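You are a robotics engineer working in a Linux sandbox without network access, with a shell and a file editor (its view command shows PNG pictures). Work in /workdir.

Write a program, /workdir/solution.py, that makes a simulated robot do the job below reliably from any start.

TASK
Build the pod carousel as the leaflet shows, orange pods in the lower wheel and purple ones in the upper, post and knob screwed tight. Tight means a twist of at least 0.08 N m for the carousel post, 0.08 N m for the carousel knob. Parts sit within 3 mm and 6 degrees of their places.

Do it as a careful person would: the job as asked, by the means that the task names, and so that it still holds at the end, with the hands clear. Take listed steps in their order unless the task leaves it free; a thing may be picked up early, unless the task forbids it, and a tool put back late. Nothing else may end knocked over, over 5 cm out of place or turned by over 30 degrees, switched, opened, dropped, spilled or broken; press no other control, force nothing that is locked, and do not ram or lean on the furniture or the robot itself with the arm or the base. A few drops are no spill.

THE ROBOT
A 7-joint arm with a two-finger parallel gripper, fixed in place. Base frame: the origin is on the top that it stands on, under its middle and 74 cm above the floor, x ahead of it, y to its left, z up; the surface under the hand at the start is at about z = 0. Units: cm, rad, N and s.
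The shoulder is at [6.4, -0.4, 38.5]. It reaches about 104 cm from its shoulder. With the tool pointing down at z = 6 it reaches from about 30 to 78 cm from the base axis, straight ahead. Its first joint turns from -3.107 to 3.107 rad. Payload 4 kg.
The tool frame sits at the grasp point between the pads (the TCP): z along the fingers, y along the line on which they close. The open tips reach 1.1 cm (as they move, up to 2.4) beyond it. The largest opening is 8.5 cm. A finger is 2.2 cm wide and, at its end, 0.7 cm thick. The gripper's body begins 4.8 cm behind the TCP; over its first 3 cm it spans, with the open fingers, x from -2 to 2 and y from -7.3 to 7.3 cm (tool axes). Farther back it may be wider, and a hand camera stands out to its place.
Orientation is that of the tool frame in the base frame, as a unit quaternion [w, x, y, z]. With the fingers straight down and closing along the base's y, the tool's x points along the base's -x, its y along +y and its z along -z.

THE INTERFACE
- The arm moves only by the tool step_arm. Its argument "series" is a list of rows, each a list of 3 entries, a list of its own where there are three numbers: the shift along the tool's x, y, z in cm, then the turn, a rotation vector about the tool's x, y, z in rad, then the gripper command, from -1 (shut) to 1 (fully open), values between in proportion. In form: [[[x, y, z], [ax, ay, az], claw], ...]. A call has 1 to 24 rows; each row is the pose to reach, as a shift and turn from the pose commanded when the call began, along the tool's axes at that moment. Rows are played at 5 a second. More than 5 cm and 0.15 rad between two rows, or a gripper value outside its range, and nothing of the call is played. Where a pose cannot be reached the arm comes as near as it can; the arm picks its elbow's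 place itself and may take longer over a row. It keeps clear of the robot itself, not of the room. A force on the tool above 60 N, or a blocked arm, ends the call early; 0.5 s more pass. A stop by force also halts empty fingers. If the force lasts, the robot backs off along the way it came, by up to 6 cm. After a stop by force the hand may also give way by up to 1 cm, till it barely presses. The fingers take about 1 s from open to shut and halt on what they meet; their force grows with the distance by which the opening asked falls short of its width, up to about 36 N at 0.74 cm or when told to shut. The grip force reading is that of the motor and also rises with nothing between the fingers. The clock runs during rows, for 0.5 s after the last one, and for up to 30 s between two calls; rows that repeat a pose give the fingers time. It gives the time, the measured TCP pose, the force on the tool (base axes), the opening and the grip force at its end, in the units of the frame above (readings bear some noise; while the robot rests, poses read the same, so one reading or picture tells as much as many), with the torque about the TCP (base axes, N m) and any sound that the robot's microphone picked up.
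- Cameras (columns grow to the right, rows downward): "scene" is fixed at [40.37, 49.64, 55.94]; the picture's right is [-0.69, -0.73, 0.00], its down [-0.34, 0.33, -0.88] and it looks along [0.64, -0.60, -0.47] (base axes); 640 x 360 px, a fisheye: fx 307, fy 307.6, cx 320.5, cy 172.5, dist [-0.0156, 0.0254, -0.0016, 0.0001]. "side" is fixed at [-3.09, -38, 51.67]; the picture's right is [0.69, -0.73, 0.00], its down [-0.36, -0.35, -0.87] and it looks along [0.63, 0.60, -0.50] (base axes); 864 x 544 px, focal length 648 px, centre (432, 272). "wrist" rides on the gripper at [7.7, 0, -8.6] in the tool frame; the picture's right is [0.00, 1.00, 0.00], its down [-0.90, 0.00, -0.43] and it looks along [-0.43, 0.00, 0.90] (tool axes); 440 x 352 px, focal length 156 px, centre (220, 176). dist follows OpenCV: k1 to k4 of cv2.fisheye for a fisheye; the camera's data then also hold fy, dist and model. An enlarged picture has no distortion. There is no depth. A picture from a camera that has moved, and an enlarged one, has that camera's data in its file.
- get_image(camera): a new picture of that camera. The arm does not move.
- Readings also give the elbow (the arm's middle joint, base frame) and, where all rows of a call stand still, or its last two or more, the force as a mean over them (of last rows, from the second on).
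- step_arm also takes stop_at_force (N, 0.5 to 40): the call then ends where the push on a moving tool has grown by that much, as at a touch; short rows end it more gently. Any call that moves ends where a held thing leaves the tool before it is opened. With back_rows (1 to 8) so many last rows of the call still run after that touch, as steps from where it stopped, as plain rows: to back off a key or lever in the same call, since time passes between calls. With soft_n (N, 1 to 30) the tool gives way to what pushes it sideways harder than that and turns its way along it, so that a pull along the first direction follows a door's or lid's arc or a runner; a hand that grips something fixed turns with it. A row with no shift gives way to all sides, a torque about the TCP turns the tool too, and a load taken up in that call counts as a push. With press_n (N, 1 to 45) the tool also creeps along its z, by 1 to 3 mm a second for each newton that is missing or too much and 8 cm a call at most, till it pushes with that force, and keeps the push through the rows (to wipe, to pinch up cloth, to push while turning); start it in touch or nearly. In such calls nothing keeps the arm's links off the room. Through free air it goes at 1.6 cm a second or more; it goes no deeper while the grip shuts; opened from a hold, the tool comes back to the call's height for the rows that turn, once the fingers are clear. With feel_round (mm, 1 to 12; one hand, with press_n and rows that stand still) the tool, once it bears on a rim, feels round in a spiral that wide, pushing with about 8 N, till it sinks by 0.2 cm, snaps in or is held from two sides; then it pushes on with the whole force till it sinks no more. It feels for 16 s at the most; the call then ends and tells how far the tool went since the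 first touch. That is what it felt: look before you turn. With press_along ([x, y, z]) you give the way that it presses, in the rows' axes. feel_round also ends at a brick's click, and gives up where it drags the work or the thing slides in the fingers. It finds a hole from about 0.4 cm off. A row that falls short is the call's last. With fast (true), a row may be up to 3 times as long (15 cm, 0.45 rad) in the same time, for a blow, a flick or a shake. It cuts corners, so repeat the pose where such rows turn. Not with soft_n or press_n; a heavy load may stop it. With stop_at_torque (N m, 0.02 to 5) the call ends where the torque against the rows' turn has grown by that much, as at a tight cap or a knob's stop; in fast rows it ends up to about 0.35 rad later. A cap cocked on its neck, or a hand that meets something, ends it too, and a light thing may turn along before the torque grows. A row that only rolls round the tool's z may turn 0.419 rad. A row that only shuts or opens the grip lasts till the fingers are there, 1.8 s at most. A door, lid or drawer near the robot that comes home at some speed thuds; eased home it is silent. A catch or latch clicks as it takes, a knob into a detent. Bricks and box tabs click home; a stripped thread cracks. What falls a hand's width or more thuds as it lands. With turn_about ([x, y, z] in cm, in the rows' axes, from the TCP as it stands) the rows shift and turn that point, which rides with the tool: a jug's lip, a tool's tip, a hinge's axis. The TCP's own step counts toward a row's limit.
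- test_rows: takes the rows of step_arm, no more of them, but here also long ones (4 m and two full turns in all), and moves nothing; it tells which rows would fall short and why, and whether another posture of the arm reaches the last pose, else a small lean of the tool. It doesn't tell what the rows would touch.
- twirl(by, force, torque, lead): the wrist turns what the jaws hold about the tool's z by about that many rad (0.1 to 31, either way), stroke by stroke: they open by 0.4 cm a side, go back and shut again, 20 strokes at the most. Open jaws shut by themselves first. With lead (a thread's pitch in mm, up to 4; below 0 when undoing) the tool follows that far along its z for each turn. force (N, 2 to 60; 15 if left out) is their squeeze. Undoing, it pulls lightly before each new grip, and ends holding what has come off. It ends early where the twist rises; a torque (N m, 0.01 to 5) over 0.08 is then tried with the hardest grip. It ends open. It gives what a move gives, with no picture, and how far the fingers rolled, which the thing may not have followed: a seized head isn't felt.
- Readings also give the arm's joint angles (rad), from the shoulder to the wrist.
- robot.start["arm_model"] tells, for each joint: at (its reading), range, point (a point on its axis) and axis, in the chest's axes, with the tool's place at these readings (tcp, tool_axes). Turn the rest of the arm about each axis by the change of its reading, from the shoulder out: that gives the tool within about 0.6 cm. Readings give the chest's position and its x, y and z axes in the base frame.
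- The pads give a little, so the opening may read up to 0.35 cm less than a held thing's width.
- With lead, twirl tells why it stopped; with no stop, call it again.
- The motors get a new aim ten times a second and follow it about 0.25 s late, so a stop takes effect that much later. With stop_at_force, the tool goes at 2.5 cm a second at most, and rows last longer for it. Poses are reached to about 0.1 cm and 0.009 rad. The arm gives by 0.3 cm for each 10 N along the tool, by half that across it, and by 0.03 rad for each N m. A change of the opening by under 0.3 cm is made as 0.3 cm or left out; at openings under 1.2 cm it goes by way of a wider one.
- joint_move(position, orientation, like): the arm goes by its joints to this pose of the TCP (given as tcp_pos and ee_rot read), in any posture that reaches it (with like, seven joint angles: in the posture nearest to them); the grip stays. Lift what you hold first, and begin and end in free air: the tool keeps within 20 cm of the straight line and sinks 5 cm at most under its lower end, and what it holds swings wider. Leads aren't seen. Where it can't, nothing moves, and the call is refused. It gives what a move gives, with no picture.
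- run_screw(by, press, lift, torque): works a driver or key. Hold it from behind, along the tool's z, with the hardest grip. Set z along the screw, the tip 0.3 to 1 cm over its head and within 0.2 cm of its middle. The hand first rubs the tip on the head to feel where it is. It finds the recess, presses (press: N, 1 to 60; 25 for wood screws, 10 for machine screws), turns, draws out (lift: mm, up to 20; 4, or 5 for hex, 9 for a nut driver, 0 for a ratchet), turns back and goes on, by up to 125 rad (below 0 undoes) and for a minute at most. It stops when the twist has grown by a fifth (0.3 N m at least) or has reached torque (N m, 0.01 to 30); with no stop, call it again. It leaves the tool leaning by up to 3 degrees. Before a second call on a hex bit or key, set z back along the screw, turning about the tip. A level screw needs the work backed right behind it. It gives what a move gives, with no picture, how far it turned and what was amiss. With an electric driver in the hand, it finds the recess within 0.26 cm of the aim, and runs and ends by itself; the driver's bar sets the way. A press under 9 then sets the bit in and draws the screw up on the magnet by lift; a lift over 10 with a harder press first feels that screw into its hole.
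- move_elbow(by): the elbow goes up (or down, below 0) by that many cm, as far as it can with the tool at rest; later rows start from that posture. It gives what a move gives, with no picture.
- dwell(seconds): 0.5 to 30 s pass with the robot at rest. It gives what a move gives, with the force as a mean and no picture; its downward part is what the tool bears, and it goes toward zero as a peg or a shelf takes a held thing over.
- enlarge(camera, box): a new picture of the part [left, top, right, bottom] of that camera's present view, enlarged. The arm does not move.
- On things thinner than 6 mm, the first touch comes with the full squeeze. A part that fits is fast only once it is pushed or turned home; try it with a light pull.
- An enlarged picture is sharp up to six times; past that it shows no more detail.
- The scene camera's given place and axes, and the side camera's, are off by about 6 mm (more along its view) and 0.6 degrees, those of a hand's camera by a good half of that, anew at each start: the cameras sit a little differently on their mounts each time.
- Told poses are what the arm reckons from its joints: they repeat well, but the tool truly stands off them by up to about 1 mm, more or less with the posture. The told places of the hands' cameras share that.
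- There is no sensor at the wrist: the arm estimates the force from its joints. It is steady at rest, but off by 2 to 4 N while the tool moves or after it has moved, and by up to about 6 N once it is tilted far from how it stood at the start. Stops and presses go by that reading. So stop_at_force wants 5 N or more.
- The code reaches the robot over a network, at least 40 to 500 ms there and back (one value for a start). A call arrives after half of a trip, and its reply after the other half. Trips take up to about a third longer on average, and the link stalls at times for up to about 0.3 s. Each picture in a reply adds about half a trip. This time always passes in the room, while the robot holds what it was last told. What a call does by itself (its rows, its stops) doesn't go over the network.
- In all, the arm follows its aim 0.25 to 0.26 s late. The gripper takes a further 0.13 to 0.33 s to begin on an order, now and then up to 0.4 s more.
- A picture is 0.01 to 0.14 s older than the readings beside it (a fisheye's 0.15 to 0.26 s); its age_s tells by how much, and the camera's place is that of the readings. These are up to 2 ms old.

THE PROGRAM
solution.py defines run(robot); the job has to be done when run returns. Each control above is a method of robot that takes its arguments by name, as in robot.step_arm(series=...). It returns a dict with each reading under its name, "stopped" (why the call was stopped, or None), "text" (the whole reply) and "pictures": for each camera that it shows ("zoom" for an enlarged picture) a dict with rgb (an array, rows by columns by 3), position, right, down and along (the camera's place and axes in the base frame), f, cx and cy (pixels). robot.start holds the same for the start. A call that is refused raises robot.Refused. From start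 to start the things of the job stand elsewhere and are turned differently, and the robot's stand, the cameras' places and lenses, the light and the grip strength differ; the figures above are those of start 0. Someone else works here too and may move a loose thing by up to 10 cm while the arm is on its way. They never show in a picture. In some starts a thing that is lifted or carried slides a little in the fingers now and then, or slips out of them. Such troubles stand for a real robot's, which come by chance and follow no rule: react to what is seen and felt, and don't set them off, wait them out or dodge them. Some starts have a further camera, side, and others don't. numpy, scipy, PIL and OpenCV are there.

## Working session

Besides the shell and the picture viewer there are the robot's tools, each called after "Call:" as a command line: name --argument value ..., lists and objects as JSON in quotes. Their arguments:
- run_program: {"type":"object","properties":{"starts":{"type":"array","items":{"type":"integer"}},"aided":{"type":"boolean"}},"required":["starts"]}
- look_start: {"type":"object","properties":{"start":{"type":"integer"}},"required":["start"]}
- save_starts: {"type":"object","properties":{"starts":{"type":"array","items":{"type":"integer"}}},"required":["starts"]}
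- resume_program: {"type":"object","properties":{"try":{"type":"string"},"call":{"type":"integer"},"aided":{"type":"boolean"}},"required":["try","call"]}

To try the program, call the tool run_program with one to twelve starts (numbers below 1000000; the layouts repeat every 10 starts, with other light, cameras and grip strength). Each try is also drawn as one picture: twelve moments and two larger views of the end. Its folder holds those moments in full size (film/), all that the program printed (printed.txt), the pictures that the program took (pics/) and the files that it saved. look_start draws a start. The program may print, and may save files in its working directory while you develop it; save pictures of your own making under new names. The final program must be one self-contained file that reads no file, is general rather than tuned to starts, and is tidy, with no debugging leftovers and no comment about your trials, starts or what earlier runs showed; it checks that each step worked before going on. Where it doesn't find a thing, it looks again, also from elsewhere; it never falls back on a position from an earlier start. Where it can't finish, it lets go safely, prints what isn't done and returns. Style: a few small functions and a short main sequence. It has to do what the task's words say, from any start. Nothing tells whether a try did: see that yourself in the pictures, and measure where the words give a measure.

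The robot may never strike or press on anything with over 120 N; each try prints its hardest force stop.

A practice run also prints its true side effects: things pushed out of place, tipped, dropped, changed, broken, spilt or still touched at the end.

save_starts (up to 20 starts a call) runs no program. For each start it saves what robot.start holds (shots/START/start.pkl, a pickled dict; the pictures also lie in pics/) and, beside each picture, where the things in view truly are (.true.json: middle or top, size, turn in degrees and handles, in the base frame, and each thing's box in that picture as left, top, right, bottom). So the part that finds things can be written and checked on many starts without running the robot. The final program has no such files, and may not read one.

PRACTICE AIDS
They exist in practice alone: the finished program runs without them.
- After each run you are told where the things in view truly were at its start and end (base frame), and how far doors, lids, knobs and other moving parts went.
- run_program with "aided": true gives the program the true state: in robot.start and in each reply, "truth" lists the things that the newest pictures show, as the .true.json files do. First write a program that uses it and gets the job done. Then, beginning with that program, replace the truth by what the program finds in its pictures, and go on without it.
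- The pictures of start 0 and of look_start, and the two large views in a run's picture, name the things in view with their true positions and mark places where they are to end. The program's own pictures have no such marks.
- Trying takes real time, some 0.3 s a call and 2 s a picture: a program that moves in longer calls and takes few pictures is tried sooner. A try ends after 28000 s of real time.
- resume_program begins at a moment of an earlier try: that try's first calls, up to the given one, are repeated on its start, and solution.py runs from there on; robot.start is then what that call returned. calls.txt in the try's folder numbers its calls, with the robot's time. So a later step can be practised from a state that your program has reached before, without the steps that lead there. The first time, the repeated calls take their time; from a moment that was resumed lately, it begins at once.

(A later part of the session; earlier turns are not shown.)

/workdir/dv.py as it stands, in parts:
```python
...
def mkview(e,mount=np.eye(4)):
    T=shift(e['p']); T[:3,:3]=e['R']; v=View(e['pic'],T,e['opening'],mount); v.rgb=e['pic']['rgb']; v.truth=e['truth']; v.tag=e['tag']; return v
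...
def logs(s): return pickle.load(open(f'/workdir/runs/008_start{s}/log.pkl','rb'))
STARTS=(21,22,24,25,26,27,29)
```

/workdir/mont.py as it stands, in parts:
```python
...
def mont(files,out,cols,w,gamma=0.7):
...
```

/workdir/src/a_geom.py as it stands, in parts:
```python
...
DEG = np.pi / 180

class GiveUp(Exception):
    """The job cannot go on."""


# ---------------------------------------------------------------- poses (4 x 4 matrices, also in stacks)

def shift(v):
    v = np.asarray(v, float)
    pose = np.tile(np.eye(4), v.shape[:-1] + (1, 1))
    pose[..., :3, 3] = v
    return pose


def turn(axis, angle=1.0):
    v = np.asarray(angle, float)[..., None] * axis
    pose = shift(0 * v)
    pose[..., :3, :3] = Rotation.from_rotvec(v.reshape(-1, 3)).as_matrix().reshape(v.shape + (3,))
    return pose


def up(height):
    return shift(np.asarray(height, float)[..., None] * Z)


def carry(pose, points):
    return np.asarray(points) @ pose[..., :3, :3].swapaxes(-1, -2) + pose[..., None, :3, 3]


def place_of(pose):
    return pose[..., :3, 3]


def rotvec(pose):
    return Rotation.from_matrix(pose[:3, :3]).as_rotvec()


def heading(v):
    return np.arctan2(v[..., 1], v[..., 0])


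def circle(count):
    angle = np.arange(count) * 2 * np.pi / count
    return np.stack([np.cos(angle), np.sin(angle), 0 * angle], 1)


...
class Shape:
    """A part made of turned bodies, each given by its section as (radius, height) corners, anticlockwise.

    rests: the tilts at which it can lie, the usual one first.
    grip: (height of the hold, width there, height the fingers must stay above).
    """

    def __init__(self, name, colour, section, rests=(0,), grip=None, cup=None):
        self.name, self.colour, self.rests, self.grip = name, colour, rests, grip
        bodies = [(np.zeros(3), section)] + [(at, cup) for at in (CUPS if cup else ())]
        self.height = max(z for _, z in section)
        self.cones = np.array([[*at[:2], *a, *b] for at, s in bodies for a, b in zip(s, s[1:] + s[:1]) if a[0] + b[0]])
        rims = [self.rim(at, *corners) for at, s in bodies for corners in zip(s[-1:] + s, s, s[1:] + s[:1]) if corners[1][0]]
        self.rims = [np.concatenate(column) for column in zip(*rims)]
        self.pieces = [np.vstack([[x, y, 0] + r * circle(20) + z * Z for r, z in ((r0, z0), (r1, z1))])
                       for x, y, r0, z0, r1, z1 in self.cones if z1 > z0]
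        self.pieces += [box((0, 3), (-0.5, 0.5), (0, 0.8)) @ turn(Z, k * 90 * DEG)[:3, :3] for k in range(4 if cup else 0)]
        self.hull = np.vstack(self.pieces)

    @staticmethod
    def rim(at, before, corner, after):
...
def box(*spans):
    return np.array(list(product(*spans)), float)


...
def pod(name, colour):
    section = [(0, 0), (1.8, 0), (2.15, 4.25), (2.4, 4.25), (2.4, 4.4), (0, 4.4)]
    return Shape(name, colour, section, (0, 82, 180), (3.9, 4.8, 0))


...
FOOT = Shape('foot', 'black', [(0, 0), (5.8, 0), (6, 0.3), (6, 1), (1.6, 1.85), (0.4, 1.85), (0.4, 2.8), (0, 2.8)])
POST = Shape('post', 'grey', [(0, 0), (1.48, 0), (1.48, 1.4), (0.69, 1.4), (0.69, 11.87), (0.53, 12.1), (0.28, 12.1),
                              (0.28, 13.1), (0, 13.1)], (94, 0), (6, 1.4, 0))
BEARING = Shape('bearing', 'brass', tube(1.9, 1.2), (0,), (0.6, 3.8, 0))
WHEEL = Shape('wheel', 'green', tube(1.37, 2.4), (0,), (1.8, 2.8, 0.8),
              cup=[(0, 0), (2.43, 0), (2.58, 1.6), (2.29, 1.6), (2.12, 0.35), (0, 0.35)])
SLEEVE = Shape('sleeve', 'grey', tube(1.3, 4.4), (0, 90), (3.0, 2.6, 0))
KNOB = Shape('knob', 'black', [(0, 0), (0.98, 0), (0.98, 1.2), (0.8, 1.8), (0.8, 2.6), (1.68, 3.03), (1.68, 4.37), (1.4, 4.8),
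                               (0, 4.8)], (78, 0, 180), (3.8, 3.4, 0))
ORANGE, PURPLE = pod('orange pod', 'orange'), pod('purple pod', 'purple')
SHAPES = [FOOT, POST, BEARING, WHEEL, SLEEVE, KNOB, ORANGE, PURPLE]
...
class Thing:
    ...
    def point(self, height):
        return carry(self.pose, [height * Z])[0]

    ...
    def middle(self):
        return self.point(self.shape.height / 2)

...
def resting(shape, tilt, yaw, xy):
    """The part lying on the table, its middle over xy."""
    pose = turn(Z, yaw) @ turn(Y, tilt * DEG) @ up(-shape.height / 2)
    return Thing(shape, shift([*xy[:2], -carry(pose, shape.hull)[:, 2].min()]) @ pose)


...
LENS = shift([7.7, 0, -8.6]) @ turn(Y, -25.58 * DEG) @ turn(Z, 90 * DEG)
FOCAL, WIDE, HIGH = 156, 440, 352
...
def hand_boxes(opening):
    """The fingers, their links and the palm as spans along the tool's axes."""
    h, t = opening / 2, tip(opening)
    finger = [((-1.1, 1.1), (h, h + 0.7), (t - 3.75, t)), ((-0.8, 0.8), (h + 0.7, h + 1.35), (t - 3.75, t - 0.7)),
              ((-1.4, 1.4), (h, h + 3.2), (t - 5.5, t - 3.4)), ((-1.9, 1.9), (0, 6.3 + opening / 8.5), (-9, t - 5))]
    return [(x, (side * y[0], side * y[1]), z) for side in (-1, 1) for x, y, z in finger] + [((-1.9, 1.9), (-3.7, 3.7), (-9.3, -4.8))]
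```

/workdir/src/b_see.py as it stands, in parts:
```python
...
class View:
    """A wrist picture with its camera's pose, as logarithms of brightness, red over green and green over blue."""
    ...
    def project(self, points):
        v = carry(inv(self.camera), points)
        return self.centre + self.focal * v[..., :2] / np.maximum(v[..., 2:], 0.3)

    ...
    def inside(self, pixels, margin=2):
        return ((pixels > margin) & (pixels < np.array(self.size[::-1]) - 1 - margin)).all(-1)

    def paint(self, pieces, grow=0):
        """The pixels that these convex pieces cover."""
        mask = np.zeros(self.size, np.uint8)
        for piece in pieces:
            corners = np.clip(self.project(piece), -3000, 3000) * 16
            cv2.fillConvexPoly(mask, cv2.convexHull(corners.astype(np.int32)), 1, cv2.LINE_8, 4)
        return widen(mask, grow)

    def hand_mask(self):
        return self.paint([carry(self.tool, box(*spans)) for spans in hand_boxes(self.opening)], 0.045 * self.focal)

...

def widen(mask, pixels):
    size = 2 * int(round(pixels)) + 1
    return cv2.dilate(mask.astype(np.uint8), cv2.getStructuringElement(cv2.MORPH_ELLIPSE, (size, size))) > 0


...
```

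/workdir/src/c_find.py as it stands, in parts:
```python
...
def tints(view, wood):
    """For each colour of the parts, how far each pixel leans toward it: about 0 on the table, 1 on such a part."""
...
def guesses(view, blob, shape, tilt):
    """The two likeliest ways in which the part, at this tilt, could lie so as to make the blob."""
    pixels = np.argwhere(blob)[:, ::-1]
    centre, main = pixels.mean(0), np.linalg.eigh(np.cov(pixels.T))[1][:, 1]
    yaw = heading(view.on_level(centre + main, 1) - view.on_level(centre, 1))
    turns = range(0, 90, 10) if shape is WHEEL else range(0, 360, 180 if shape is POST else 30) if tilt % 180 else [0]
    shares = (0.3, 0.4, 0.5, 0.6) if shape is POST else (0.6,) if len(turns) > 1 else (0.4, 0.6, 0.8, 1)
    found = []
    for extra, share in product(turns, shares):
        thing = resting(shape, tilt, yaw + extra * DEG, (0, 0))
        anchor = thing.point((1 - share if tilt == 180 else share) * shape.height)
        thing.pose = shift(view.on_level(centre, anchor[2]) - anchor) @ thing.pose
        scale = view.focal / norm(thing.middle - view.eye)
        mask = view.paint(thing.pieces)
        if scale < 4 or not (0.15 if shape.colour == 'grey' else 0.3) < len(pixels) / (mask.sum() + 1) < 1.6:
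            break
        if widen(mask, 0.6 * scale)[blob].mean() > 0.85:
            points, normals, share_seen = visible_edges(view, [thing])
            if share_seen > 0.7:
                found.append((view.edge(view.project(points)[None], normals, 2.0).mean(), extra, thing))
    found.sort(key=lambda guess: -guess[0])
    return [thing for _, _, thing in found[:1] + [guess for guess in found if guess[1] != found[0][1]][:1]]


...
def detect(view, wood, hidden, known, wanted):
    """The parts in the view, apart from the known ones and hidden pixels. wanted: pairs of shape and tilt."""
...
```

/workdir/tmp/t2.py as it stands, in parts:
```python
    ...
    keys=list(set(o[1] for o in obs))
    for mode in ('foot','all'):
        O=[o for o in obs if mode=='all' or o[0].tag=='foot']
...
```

```bash
cd /workdir
python3 - <<'E'
s=open('/workdir/src/a_geom.py').read()
s=s.replace("""    rests: the tilts at which it can lie, the usual one first.
    grip: (height of the hold, width there, height the fingers must stay above).
""","""    rests: the tilts in degrees at which it can lie, the usual one first.
    grip: how far up its axis it is held and how wide it is there.
""")
s=s.replace("(94, 0), (6, 1.4, 0))","(94, 0), (9, 1.4))").replace("(0.6, 3.8, 0)","(0.6, 3.8)").replace("(1.8, 2.8, 0.8)","(1.8, 2.8)").replace("(3.0, 2.6, 0)","(2.8, 2.6)").replace("(3.8, 3.4, 0)","(3.7, 3.4)").replace("(3.9, 4.8, 0)","(3.7, 4.8)")
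s=s.replace("        self.hull = np.vstack(self.pieces)\n","        self.hull = np.vstack(self.pieces)\n        self.radius = norm(self.hull[:, :2], axis=1).max()\n")
s=s.replace("""((-1.9, 1.9), (0, 6.3 + opening / 8.5), (-9, t - 5))]""","""((-1.9, 1.9), (h, 6.3 + opening / 8.5), (-9, t - 5)),
              ((-1.9, 1.9), (0.6 * h, h), (-9, t - 5.6))]""")
s+='''

def skin(spans, spacing):
    """Points on the surface of a box."""
    lines = [np.linspace(a, b, int(np.ceil(abs(b - a) / spacing)) + 1) for a, b in spans]
    points = box(*lines)
    return points[np.isclose(points[..., None], spans).any((1, 2))]


@lru_cache(None)
def hand_points(opening):
    """Points on the whole hand, with its cameras and the wrist."""
    fittings = [((-5.5, -3.3), (-1.7, 1.7), (-12.2, -8.7)), ((3.5, 9.8), (-1.4, 1.4), (-12, -8.6)),
                ((3.5, 7.8), (-4.4, 4.4), (-17, -14.2))]
    wrist = [(3.8 if z > -25 else 5) * circle(16) + z * Z for z in np.arange(-9.4, -36, -1.8)]
    return np.vstack([skin(spans, 0.75 if spans[0][1] < 1.2 else 1.4) for spans in hand_boxes(opening) + fittings] + wrist)


def pointing(yaw, lean):
    """The tool with its fingers down, then leant by lean toward yaw, the side that its camera is on."""
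    return turn(Z, yaw) @ turn(Y, -np.asarray(lean)) @ turn(X, np.pi)


# ---------------------------------------------------------------- the arm's joints, with the elbow up

SHOULDER, UPPER_ARM, FOREARM, HAND = np.array([6.0, 0, 38.5]), 42.08, 31.43, 30.95


def joints(tool):
    wrist = place_of(tool) - HAND * tool[..., :3, 2] - SHOULDER
    elbow = np.arccos(np.clip(((wrist ** 2).sum(-1) - UPPER_ARM ** 2 - FOREARM ** 2) / (2 * UPPER_ARM * FOREARM), -1, 1))
    shoulder = (np.arctan2(norm(wrist[..., :2], axis=-1), wrist[..., 2])
                - np.arctan2(FOREARM * np.sin(elbow), UPPER_ARM + FOREARM * np.cos(elbow)))
    rest = turn(Y, -shoulder - elbow) @ turn(Z, -heading(wrist)) @ tool @ turn(Z, np.pi)
    side = np.where(rest[..., 0, 2] < 0, -1, 1)
    return np.stack([heading(wrist), shoulder, 0 * elbow, elbow, -np.arctan2(side * rest[..., 1, 2], side * rest[..., 0, 2]),
                     side * np.arccos(rest[..., 2, 2].clip(-1, 1)), -np.arctan2(side * rest[..., 2, 1], -side * rest[..., 2, 0])], -1)


def tool_at(q):
    q = np.moveaxis(q, -1, 0)
    return (shift(SHOULDER) @ turn(Z, q[0]) @ turn(Y, q[1]) @ up(UPPER_ARM) @ turn(Z, -q[2]) @ turn(Y, q[3]) @ up(FOREARM)
            @ turn(Z, -q[4]) @ turn(Y, q[5]) @ turn(Z, np.pi - q[6]) @ up(HAND))


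def strain(tools, rise):
    """The cost of moving straight up by rise from these poses: it grows near limits and the wrist's dead point."""
    heights = np.linspace(0, rise, int(rise / 3) + 2)
    q = joints(up(heights)[:, None] @ tools)
    spare = np.min([q[..., 3] - 0.3, 2.48 - q[..., 3], abs(q[..., 5]) - 0.3, 1.97 - abs(q[..., 5]), 2.85 - abs(q[..., 6]),
                    2.1 - q[..., 1], 2.9 - abs(q[..., 0])], (0, 1))
    smooth = abs(np.diff(q, axis=0)).max((0, 2)) < 0.4
    return np.where(smooth & (spare > 0), 4 * np.maximum(0.25 - spare, 0), np.inf)
'''
s=s.replace('''class GiveUp(Exception):
    """The job cannot go on."""
''','''class GiveUp(Exception):
    """The job cannot go on."""


class Retry(Exception):
    """A step went wrong and has to begin again."""
''')
open('/workdir/src/a_geom.py','w').write(s)
s=open('/workdir/src/c_find.py').read()
s=s.replace("if scale < 4 or not","if scale < (1.8 if shape is FOOT else 4) or not").replace("share_seen > 0.7","share_seen > 0.85")
open('/workdir/src/c_find.py','w').write(s)
E
cat > src/d_room.py <<'E'


# ---------------------------------------------------------------- what stands where

REACH, CELL, TALL = 125, 0.25, 28.0
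GROUND = box(np.arange(-REACH, REACH) + 0.5, np.arange(-REACH, REACH) + 0.5, [0])
ROBOT = [box((-12, 12), (-13.5, 22.5), (0, 10.5)), np.vstack([[6, 0, z] + 6.5 * circle(16) for z in (0, 45)])]


class Room:
    """The loose parts, the carousel so far, and which squares of the table have been seen bare."""

    def __init__(self):
        self.loose, self.stack, self.doubted, self.upset = [], [], [], set()
        self.wood = None
        self.oddness = np.full(len(GROUND), 9.0)

    def see(self, view, held=()):
        """Takes in a picture: forgets what has gone, adds what is new and marks the bare table."""
        scale = view.focal / view.eye[2]
        pieces = [piece for thing in [*self.stack, *held] for piece in thing.pieces]
        hidden = view.hand_mask() | view.paint(pieces, 0.6 * scale)
        tint = tints(view, self.wood)
        odd = np.max([tint['grey'], tint['green'], tint['purple'], tint['brass'] - 0.3], 0)
        for thing in list(self.loose):
            mask = view.paint(thing.pieces)
            if mask.sum() > 60 and view.inside(view.project(np.vstack(thing.pieces))).all() and not hidden[mask].any():
                if np.mean(odd[mask] > 0.4) < 0.05:
                    self.loose.remove(thing)
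        sharp = [thing for thing in self.loose if thing.blur < 1.3 * norm(thing.middle - view.eye) / view.focal]
        wanted = [(shape, tilt) for shape in SHAPES for tilt in shape.rests[:None if shape in self.upset else 1]
                  if (shape is FOOT) != bool(self.stack)]
        for thing in detect(view, self.wood, hidden, sharp + self.doubted, wanted):
            self.add(thing)
        odd[view.paint([piece for thing in self.loose for piece in thing.pieces], 0.5 * scale)] = 0.35
        pixels = view.project(GROUND)
        near = np.flatnonzero(view.inside(pixels) & (norm(GROUND - view.eye, axis=1) < 2.2 * view.eye[2]))
        column, row = pixels[near].round().astype(int).T
        self.oddness[near] = np.minimum(self.oddness[near], np.where(hidden[row, column], 9, odd[row, column]))

    def add(self, thing):
        rivals = [old for old in self.loose if norm(old.middle - thing.middle) < (5 if old.shape is thing.shape is POST else 3)]
        if all(thing.match > old.match - 0.1 * (old.shape is thing.shape) for old in rivals):
            self.loose = [old for old in self.loose if old not in rivals] + [thing]

    def relief(self, without=None):
        things = [thing for thing in self.loose + self.stack if thing is not without]
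        return Relief(ROBOT + [piece for thing in things for piece in thing.pieces], self.oddness)

    def clearings(self):
        """For each square of the table, the distance to anything but bare table."""
        free = (self.oddness < 0.4) & (self.relief().at(GROUND, 0) == 0)
        free = cv2.medianBlur(free.reshape(2 * REACH, -1).astype(np.uint8), 3)
        return cv2.distanceTransform(free, cv2.DIST_L2, 5).ravel()


class Relief:
    """Heights over the table: of known things, widened by three margins, and of whatever may stand on unknown ground."""

    def __init__(self, pieces, oddness):
        cells = int(2 * REACH / CELL)
        heights = np.zeros((cells, cells), np.float32)
        for piece in sorted(pieces, key=lambda piece: piece[:, 2].max()):
            corners = ((piece[:, 1::-1] + REACH) / CELL - 0.5) * 16
            cv2.fillConvexPoly(heights, cv2.convexHull(corners.astype(np.int32)), float(piece[:, 2].max()), cv2.LINE_8, 4)
        odd = cv2.medianBlur((oddness > 0.62).reshape(2 * REACH, -1).astype(np.uint8), 3)
        odd[:REACH + 13, REACH - 15:REACH + 24] = 0
        large = cv2.morphologyEx(cv2.morphologyEx(odd, cv2.MORPH_CLOSE, disc(1)), cv2.MORPH_OPEN, disc(3))
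        unknown = np.maximum(5 * odd, TALL * large).astype(np.float32)
        self.maps = [heights] + [cv2.dilate(heights, disc(margin / CELL)) for margin in (0.5, 1.25)]
        self.maps += [cv2.resize(cv2.dilate(unknown, disc(margin)), heights.shape, interpolation=cv2.INTER_NEAREST)
                      for margin in (0, 2)]

    def at(self, points, layer):
        index = ((points[..., :2] + REACH) / CELL).astype(int).clip(0, len(self.maps[0]) - 1)
        return self.maps[layer][index[..., 0], index[..., 1]]

    def crowding(self, points):
        """For each set of points: infinite if it touches something known, else a cost for coming near things."""
        z = points[..., 2]
        sunk = [self.at(points, layer) - z for layer in range(5)]
        cost = 1.5 * (sunk[1].max(-1) > -0.08) + 0.5 * (sunk[2].max(-1) > -0.08)
        cost += sum(weight * np.sqrt(np.maximum(depth, 0).sum(-1)) for weight, depth in zip((1.0, 0.1), sunk[3:]))
        return np.where(sunk[0].max(-1) > -0.08, np.inf, cost)

    def danger(self, points):
        """How deep points in transit come into the space that is to be left over things."""
        known, unknown = (np.maximum(self.at(points, layer) + 1.2 - points[..., 2], 0).max() for layer in (2, 4))
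        return 10 * known + unknown
E
cat > src/e_arm.py <<'E'


# ---------------------------------------------------------------- moving and looking

class Arm:
    """The robot, with the pose it was last told, the part it holds and the true place of its camera."""

    def __init__(self, robot, room):
        self.robot, self.room = robot, room
        self.held, self.mount, self.claw = None, np.eye(4), 1.0
        self.read(robot.start)
        self.aim = self.pose

    def read(self, reply):
        w, x, y, z = reply['ee_rot']
        self.pose = shift(reply['tcp_pos'])
        self.pose[:3, :3] = Rotation.from_quat([x, y, z, w]).as_matrix()
        self.q, self.opening = np.array(reply['joint angles']), reply['opening']
        return reply

    def finish(self, reply, goal):
        """Takes in the reply to a move; tells whether the goal was reached."""
        self.read(reply)
        error = inv(goal) @ self.pose
        arrived = not reply['stopped'] and norm(place_of(error)) < 0.25 and norm(rotvec(error)) < 0.02
        self.aim = goal if arrived else self.pose
        if self.held and self.opening < self.held.shape.grip[1] - 0.55:
            self.lose()
        return arrived

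    def lose(self):
        shape, self.held = self.held.shape, None
        self.room.upset.add(shape)
        raise Retry(f'the {shape.name} left the fingers')

    @property
    def load(self):
        return [Thing(self.held.shape, self.pose @ self.held.pose)] if self.held else []

    def body(self):
        """Points on the hand and on what it holds, in the tool's frame."""
        hand = hand_points(round(self.opening, 1))
        return np.vstack([hand, carry(self.held.pose, self.held.shape.hull)]) if self.held else hand

    def line(self, goal, force=None, step=4.0):
        """Moves straight to a pose, stopping at a touch if a force is given; tells whether it got there."""
        start, way = self.aim, inv(self.aim) @ goal
        count = int(max(norm(place_of(way)) / step, norm(rotvec(way)) / 0.12)) + 1
        shares = np.arange(1, count + 1)[:24] / count
        rows = [[(place_of(way) * share).tolist(), (rotvec(way) * share).tolist(), self.claw] for share in shares]
        reply = self.robot.step_arm(series=rows, **({'stop_at_force': force} if force else {}))
        end = start @ shift(rows[-1][0]) @ turn(rows[-1][1])
        return self.finish(reply, end) and (count <= 24 or self.line(goal, force, step))

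    def grip(self, opening):
        self.claw = float(np.clip(opening / 4.25 - 1, -1, 1))
        self.finish(self.robot.step_arm(series=[[[0, 0, 0], [0, 0, 0], self.claw]] * 2), self.aim)

    def swing(self, goal):
        """Goes to a pose by the joints, in pieces short enough to keep to the foreseen path."""
        start, end = self.q, joints(goal)
        count = int(abs(end - start)[:6].max() / 0.8) + 1
        for q in np.linspace(start, end, count + 1)[1:]:
            pose = tool_at(q)
            x, y, z, w = Rotation.from_matrix(pose[:3, :3]).as_quat().tolist()
            self.finish(self.robot.joint_move(position=place_of(pose).tolist(), orientation=[w, x, y, z], like=q.tolist()), pose)

    def route(self, goal):
        """How far to rise before and after the swing to a pose, for the lowest path that clears everything."""
        relief, body = self.room.relief(), self.body()
        options = []
        for level in range(0, 50, 4):
            ends = [lifted(pose, level) for pose in (self.aim, goal)]
            path = tool_at(np.linspace(self.q if ends[0] is self.aim else joints(ends[0]), joints(ends[1]), 24))
            options.append((relief.danger(carry(path[1:-1], body)) + 0.01 * level, level, ends))
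        return min(options, key=lambda option: option[:2])[2]

    def travel(self, goal):
        way = inv(self.aim) @ goal
        if norm(place_of(way)) < 1.5 and norm(rotvec(way)) < 0.1:
            self.line(goal)
            return
        start, end = self.route(goal)
        if start is not self.aim:
            self.line(start)
        self.swing(end)
        if end is not goal and not self.line(goal):
            raise Retry('the arm fell short')

    def picture(self, frame=None):
        reply = self.robot.enlarge(camera='wrist', box=frame) if frame else self.robot.get_image(camera='wrist')
        return View(reply['pictures']['zoom' if frame else 'wrist'], self.pose, self.opening, self.mount)

    def zoom(self, things, margin=1.2):
        """An enlarged picture of these things."""
        points = carry(inv(self.pose @ LENS @ self.mount), np.vstack([piece for thing in things for piece in thing.pieces]))
        size = np.array([WIDE, HIGH])
        pixels = (size / 2 + FOCAL * points[:, :2] / np.maximum(points[:, 2:], 1)).clip(0, size)
        low, high = pixels.min(0), pixels.max(0)
        half = size / 2 * np.clip(((high - low + 2 * margin * FOCAL / norm(points.mean(0))) / size).max(), 1 / 6, 0.99)
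        centre = np.clip((low + high) / 2, half, size - half)
        return self.picture([*(centre - half).tolist(), *(centre + half).tolist()])

    def effort(self, tools):
        return 0.25 * norm((joints(tools) - self.q) * [1, 1, 1, 1, 1, 1, 0.5], axis=-1)

    def look_at(self, point, distances=(21, 26, 32), avoid=()):
        """Brings the camera over a point with a free view of it, from another side than any of the eyes to avoid."""
        options = box(np.arange(0, 360, 20) * DEG, np.array([0, 25, 50, -25]) * DEG, distances, np.array([-10, 8]) * DEG)
        yaw, lean, distance, inward = options.T
        aims = place_of(LENS) + distance[:, None] * (np.outer(np.cos(inward), Z) - np.outer(np.sin(inward), X))
        tools = shift(point) @ pointing(yaw, lean) @ shift(-aims)
        eyes = place_of(tools @ LENS)
        slant = (eyes - point) / distance[:, None]
        cost = strain(tools, 0) + self.effort(tools) + 0.08 * distance + 4 * (1 - slant[:, 2])
        for eye in avoid:
            cost += 3 * (slant @ (eye - point) / norm(eye - point) > 0.97)
        if self.held and self.held.shape is WHEEL:
            cost += 2 * (inward > 0)
        relief, body = self.room.relief(), self.body()
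        for k in np.argsort(cost)[:min(120, np.isfinite(cost).sum())]:
            cost[k] += 3 * relief.danger(carry(tools[k], body) - 1.5 * Z) - 1000
        if cost.min() > 0:
            raise Retry('no view of a place')
        self.travel(tools[cost.argmin()])


def lifted(pose, level):
    """The pose raised straight up toward a level, as far as the arm can follow."""
    for rise in np.arange(level - pose[2, 3], 1, -2):
        if np.isfinite(strain(pose[None], rise)[0]):
            return up(rise) @ pose
    return pose
E
python3 - <<'E'
s=open('/workdir/src/b_see.py').read()
s=s.replace('''def widen(mask, pixels):
    size = 2 * int(round(pixels)) + 1
    return cv2.dilate(mask.astype(np.uint8), cv2.getStructuringElement(cv2.MORPH_ELLIPSE, (size, size))) > 0
''','''def disc(radius):
    return cv2.getStructuringElement(cv2.MORPH_ELLIPSE, (2 * int(round(radius)) + 1,) * 2)


def widen(mask, pixels):
    return cv2.dilate(mask.astype(np.uint8), disc(pixels)) > 0
''')
open('/workdir/src/b_see.py','w').write(s)
E
cat > tmp/t10.py <<'E'
exec(open('dv.py').read())
M=pickle.load(open('tmp/mounts.pkl','rb')); ims=[]; RM={}
T=shift([45,10,12])@pointing(1.,.7); print(joints(T),np.abs(tool_at(joints(T))-T).max(),len(hand_points(5.)))
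T=shift([80,10,12])@pointing(.3,1.); print(joints(T),np.abs(tool_at(joints(T))-T).max())
for s in STARTS:
    V=[mkview(e,M[s][0]) for e in logs(s)]; t0=time.time(); r=Room()
    r.wood=np.median([np.median(v.image.reshape(-1,3),0) for v in V[1:11]],0)[1:]
    r.stack=[resting(FOOT,0,0,[t for t in V[12].truth if 'foot' in t['name']][0]['centre'])]
    for v in V[1:11]: r.see(v)
    print(s,round(time.time()-t0),{sh.name:sum(t.shape is sh for t in r.loose) for sh in SHAPES[1:]})
    R=r.relief(); im=np.dstack([R.maps[3]*7,np.minimum(R.maps[0]*50,255),cv2.resize(r.clearings().reshape(250,250),(1000,1000))*15]).clip(0,255).astype(np.uint8)
    c=((r.stack[0].middle[:2]+125)*4).astype(int); ims.append(np.pad(im,((300,300),(300,300),(0,0)))[c[0]+50:c[0]+550,c[1]+50:c[1]+550][::-1,::-1].copy())
    RM[s]=([(t.shape.name,t.pose,t.match) for t in r.stack+r.loose],r.oddness)
v=V[18]; im=v.rgb[:,:,::-1].copy(); im[v.hand_mask(),2]=120; ims.append(im)
mont(ims,'tmp/m.png',4,450,1); pickle.dump(RM,open('tmp/rooms.pkl','wb'))
E
sed -i "s/for mode in ('foot','all')/for mode in ('foot',)/" tmp/t2.py; sed -i 's/,0,0,t\[.centre.\],0)/,0,0,t["centre"])/' tmp/t2.py; python3 tmp/t2.py >/dev/null; python3 tmp/t10.py
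```

```text
[-0.236  0.825  0.     2.376  1.17  -0.722  0.086] 1.7763568394002505e-14 1182
[ 0.047  1.093  0.     1.664  0.365 -0.632 -0.16 ] 1.7763568394002505e-14
21 6 {'post': 1, 'bearing': 1, 'wheel': 2, 'sleeve': 1, 'knob': 1, 'orange pod': 4, 'purple pod': 4}
22 4 {'post': 1, 'bearing': 1, 'wheel': 2, 'sleeve': 1, 'knob': 1, 'orange pod': 4, 'purple pod': 4}
24 5 {'post': 1, 'bearing': 1, 'wheel': 2, 'sleeve': 1, 'knob': 1, 'orange pod': 4, 'purple pod': 4}
25 4 {'post': 1, 'bearing': 1, 'wheel': 2, 'sleeve': 1, 'knob': 1, 'orange pod': 4, 'purple pod': 4}
26 5 {'post': 1, 'bearing': 1, 'wheel': 2, 'sleeve': 1, 'knob': 1, 'orange pod': 4, 'purple pod': 4}
27 5 {'post': 1, 'bearing': 1, 'wheel': 2, 'sleeve': 1, 'knob': 1, 'orange pod': 4, 'purple pod': 4}
29 6 {'post': 1, 'bearing': 1, 'wheel': 2, 'sleeve': 1, 'knob': 1, 'orange pod': 4, 'purple pod': 4}
```

View /workdir/tmp/m.png

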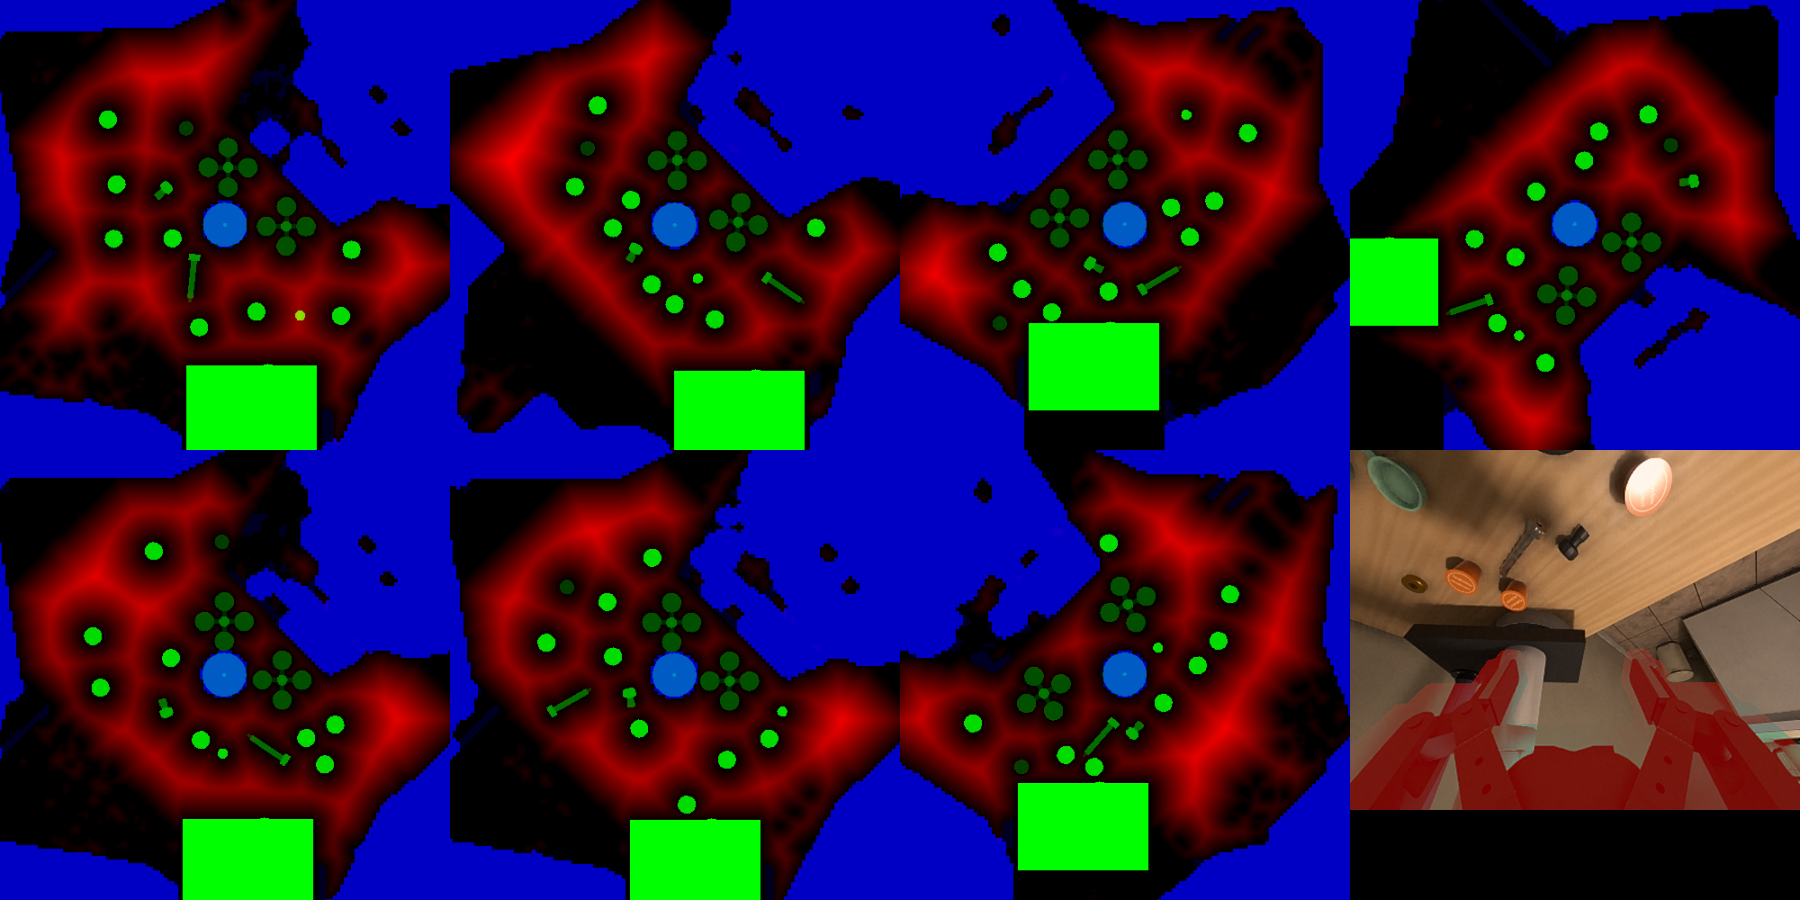

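```bash
cd /workdir && python3 - <<'E'
s=open('/workdir/src/d_room.py').read()
s=s.replace("        self.oddness = np.full(len(GROUND), 9.0)\n","        self.oddness, self.weight = np.ones(len(GROUND)), np.full(len(GROUND), 1e-9)\n")
a=s.index("        odd[view.paint([piece for thing in self.loose"); b=s.index("    def add(")
s=s[:a]+'''        covered = view.paint([piece for thing in self.loose + self.stack for piece in thing.pieces], 0.6 * scale)
        pixels = view.project(GROUND)
        near = np.flatnonzero(view.inside(pixels) & (norm(GROUND - view.eye, axis=1) < 2.2 * view.eye[2]))
        column, row = pixels[near].round().astype(int).T
        weight = view.eye[2] ** 2 / norm(GROUND[near] - view.eye, axis=1) ** 4 * np.where(covered, 0.01, ~hidden)[row, column]
        self.weight[near] += weight
        self.oddness[near] += (np.where(covered, 0.2, odd.clip(0, 1))[row, column] - self.oddness[near]) * weight / self.weight[near]

'''+s[b:]
s=s.replace("(oddness > 0.62)","(oddness > 0.45)").replace("self.oddness < 0.4","self.oddness < 0.33").replace("cv2.MORPH_CLOSE, disc(1)","cv2.MORPH_CLOSE, disc(2)")
s=s.replace("& (self.relief().at(GROUND, 0) == 0)","& (self.relief().at(GROUND, 1) == 0)")
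open('/workdir/src/d_room.py','w').write(s)
E
sed -i 's/^v=V\[18\].*$//' tmp/t10.py; python3 tmp/t10.py | tail -2
```

```text
27 5 {'post': 1, 'bearing': 1, 'wheel': 2, 'sleeve': 1, 'knob': 1, 'orange pod': 4, 'purple pod': 4}
29 5 {'post': 1, 'bearing': 1, 'wheel': 2, 'sleeve': 1, 'knob': 1, 'orange pod': 4, 'purple pod': 4}
```

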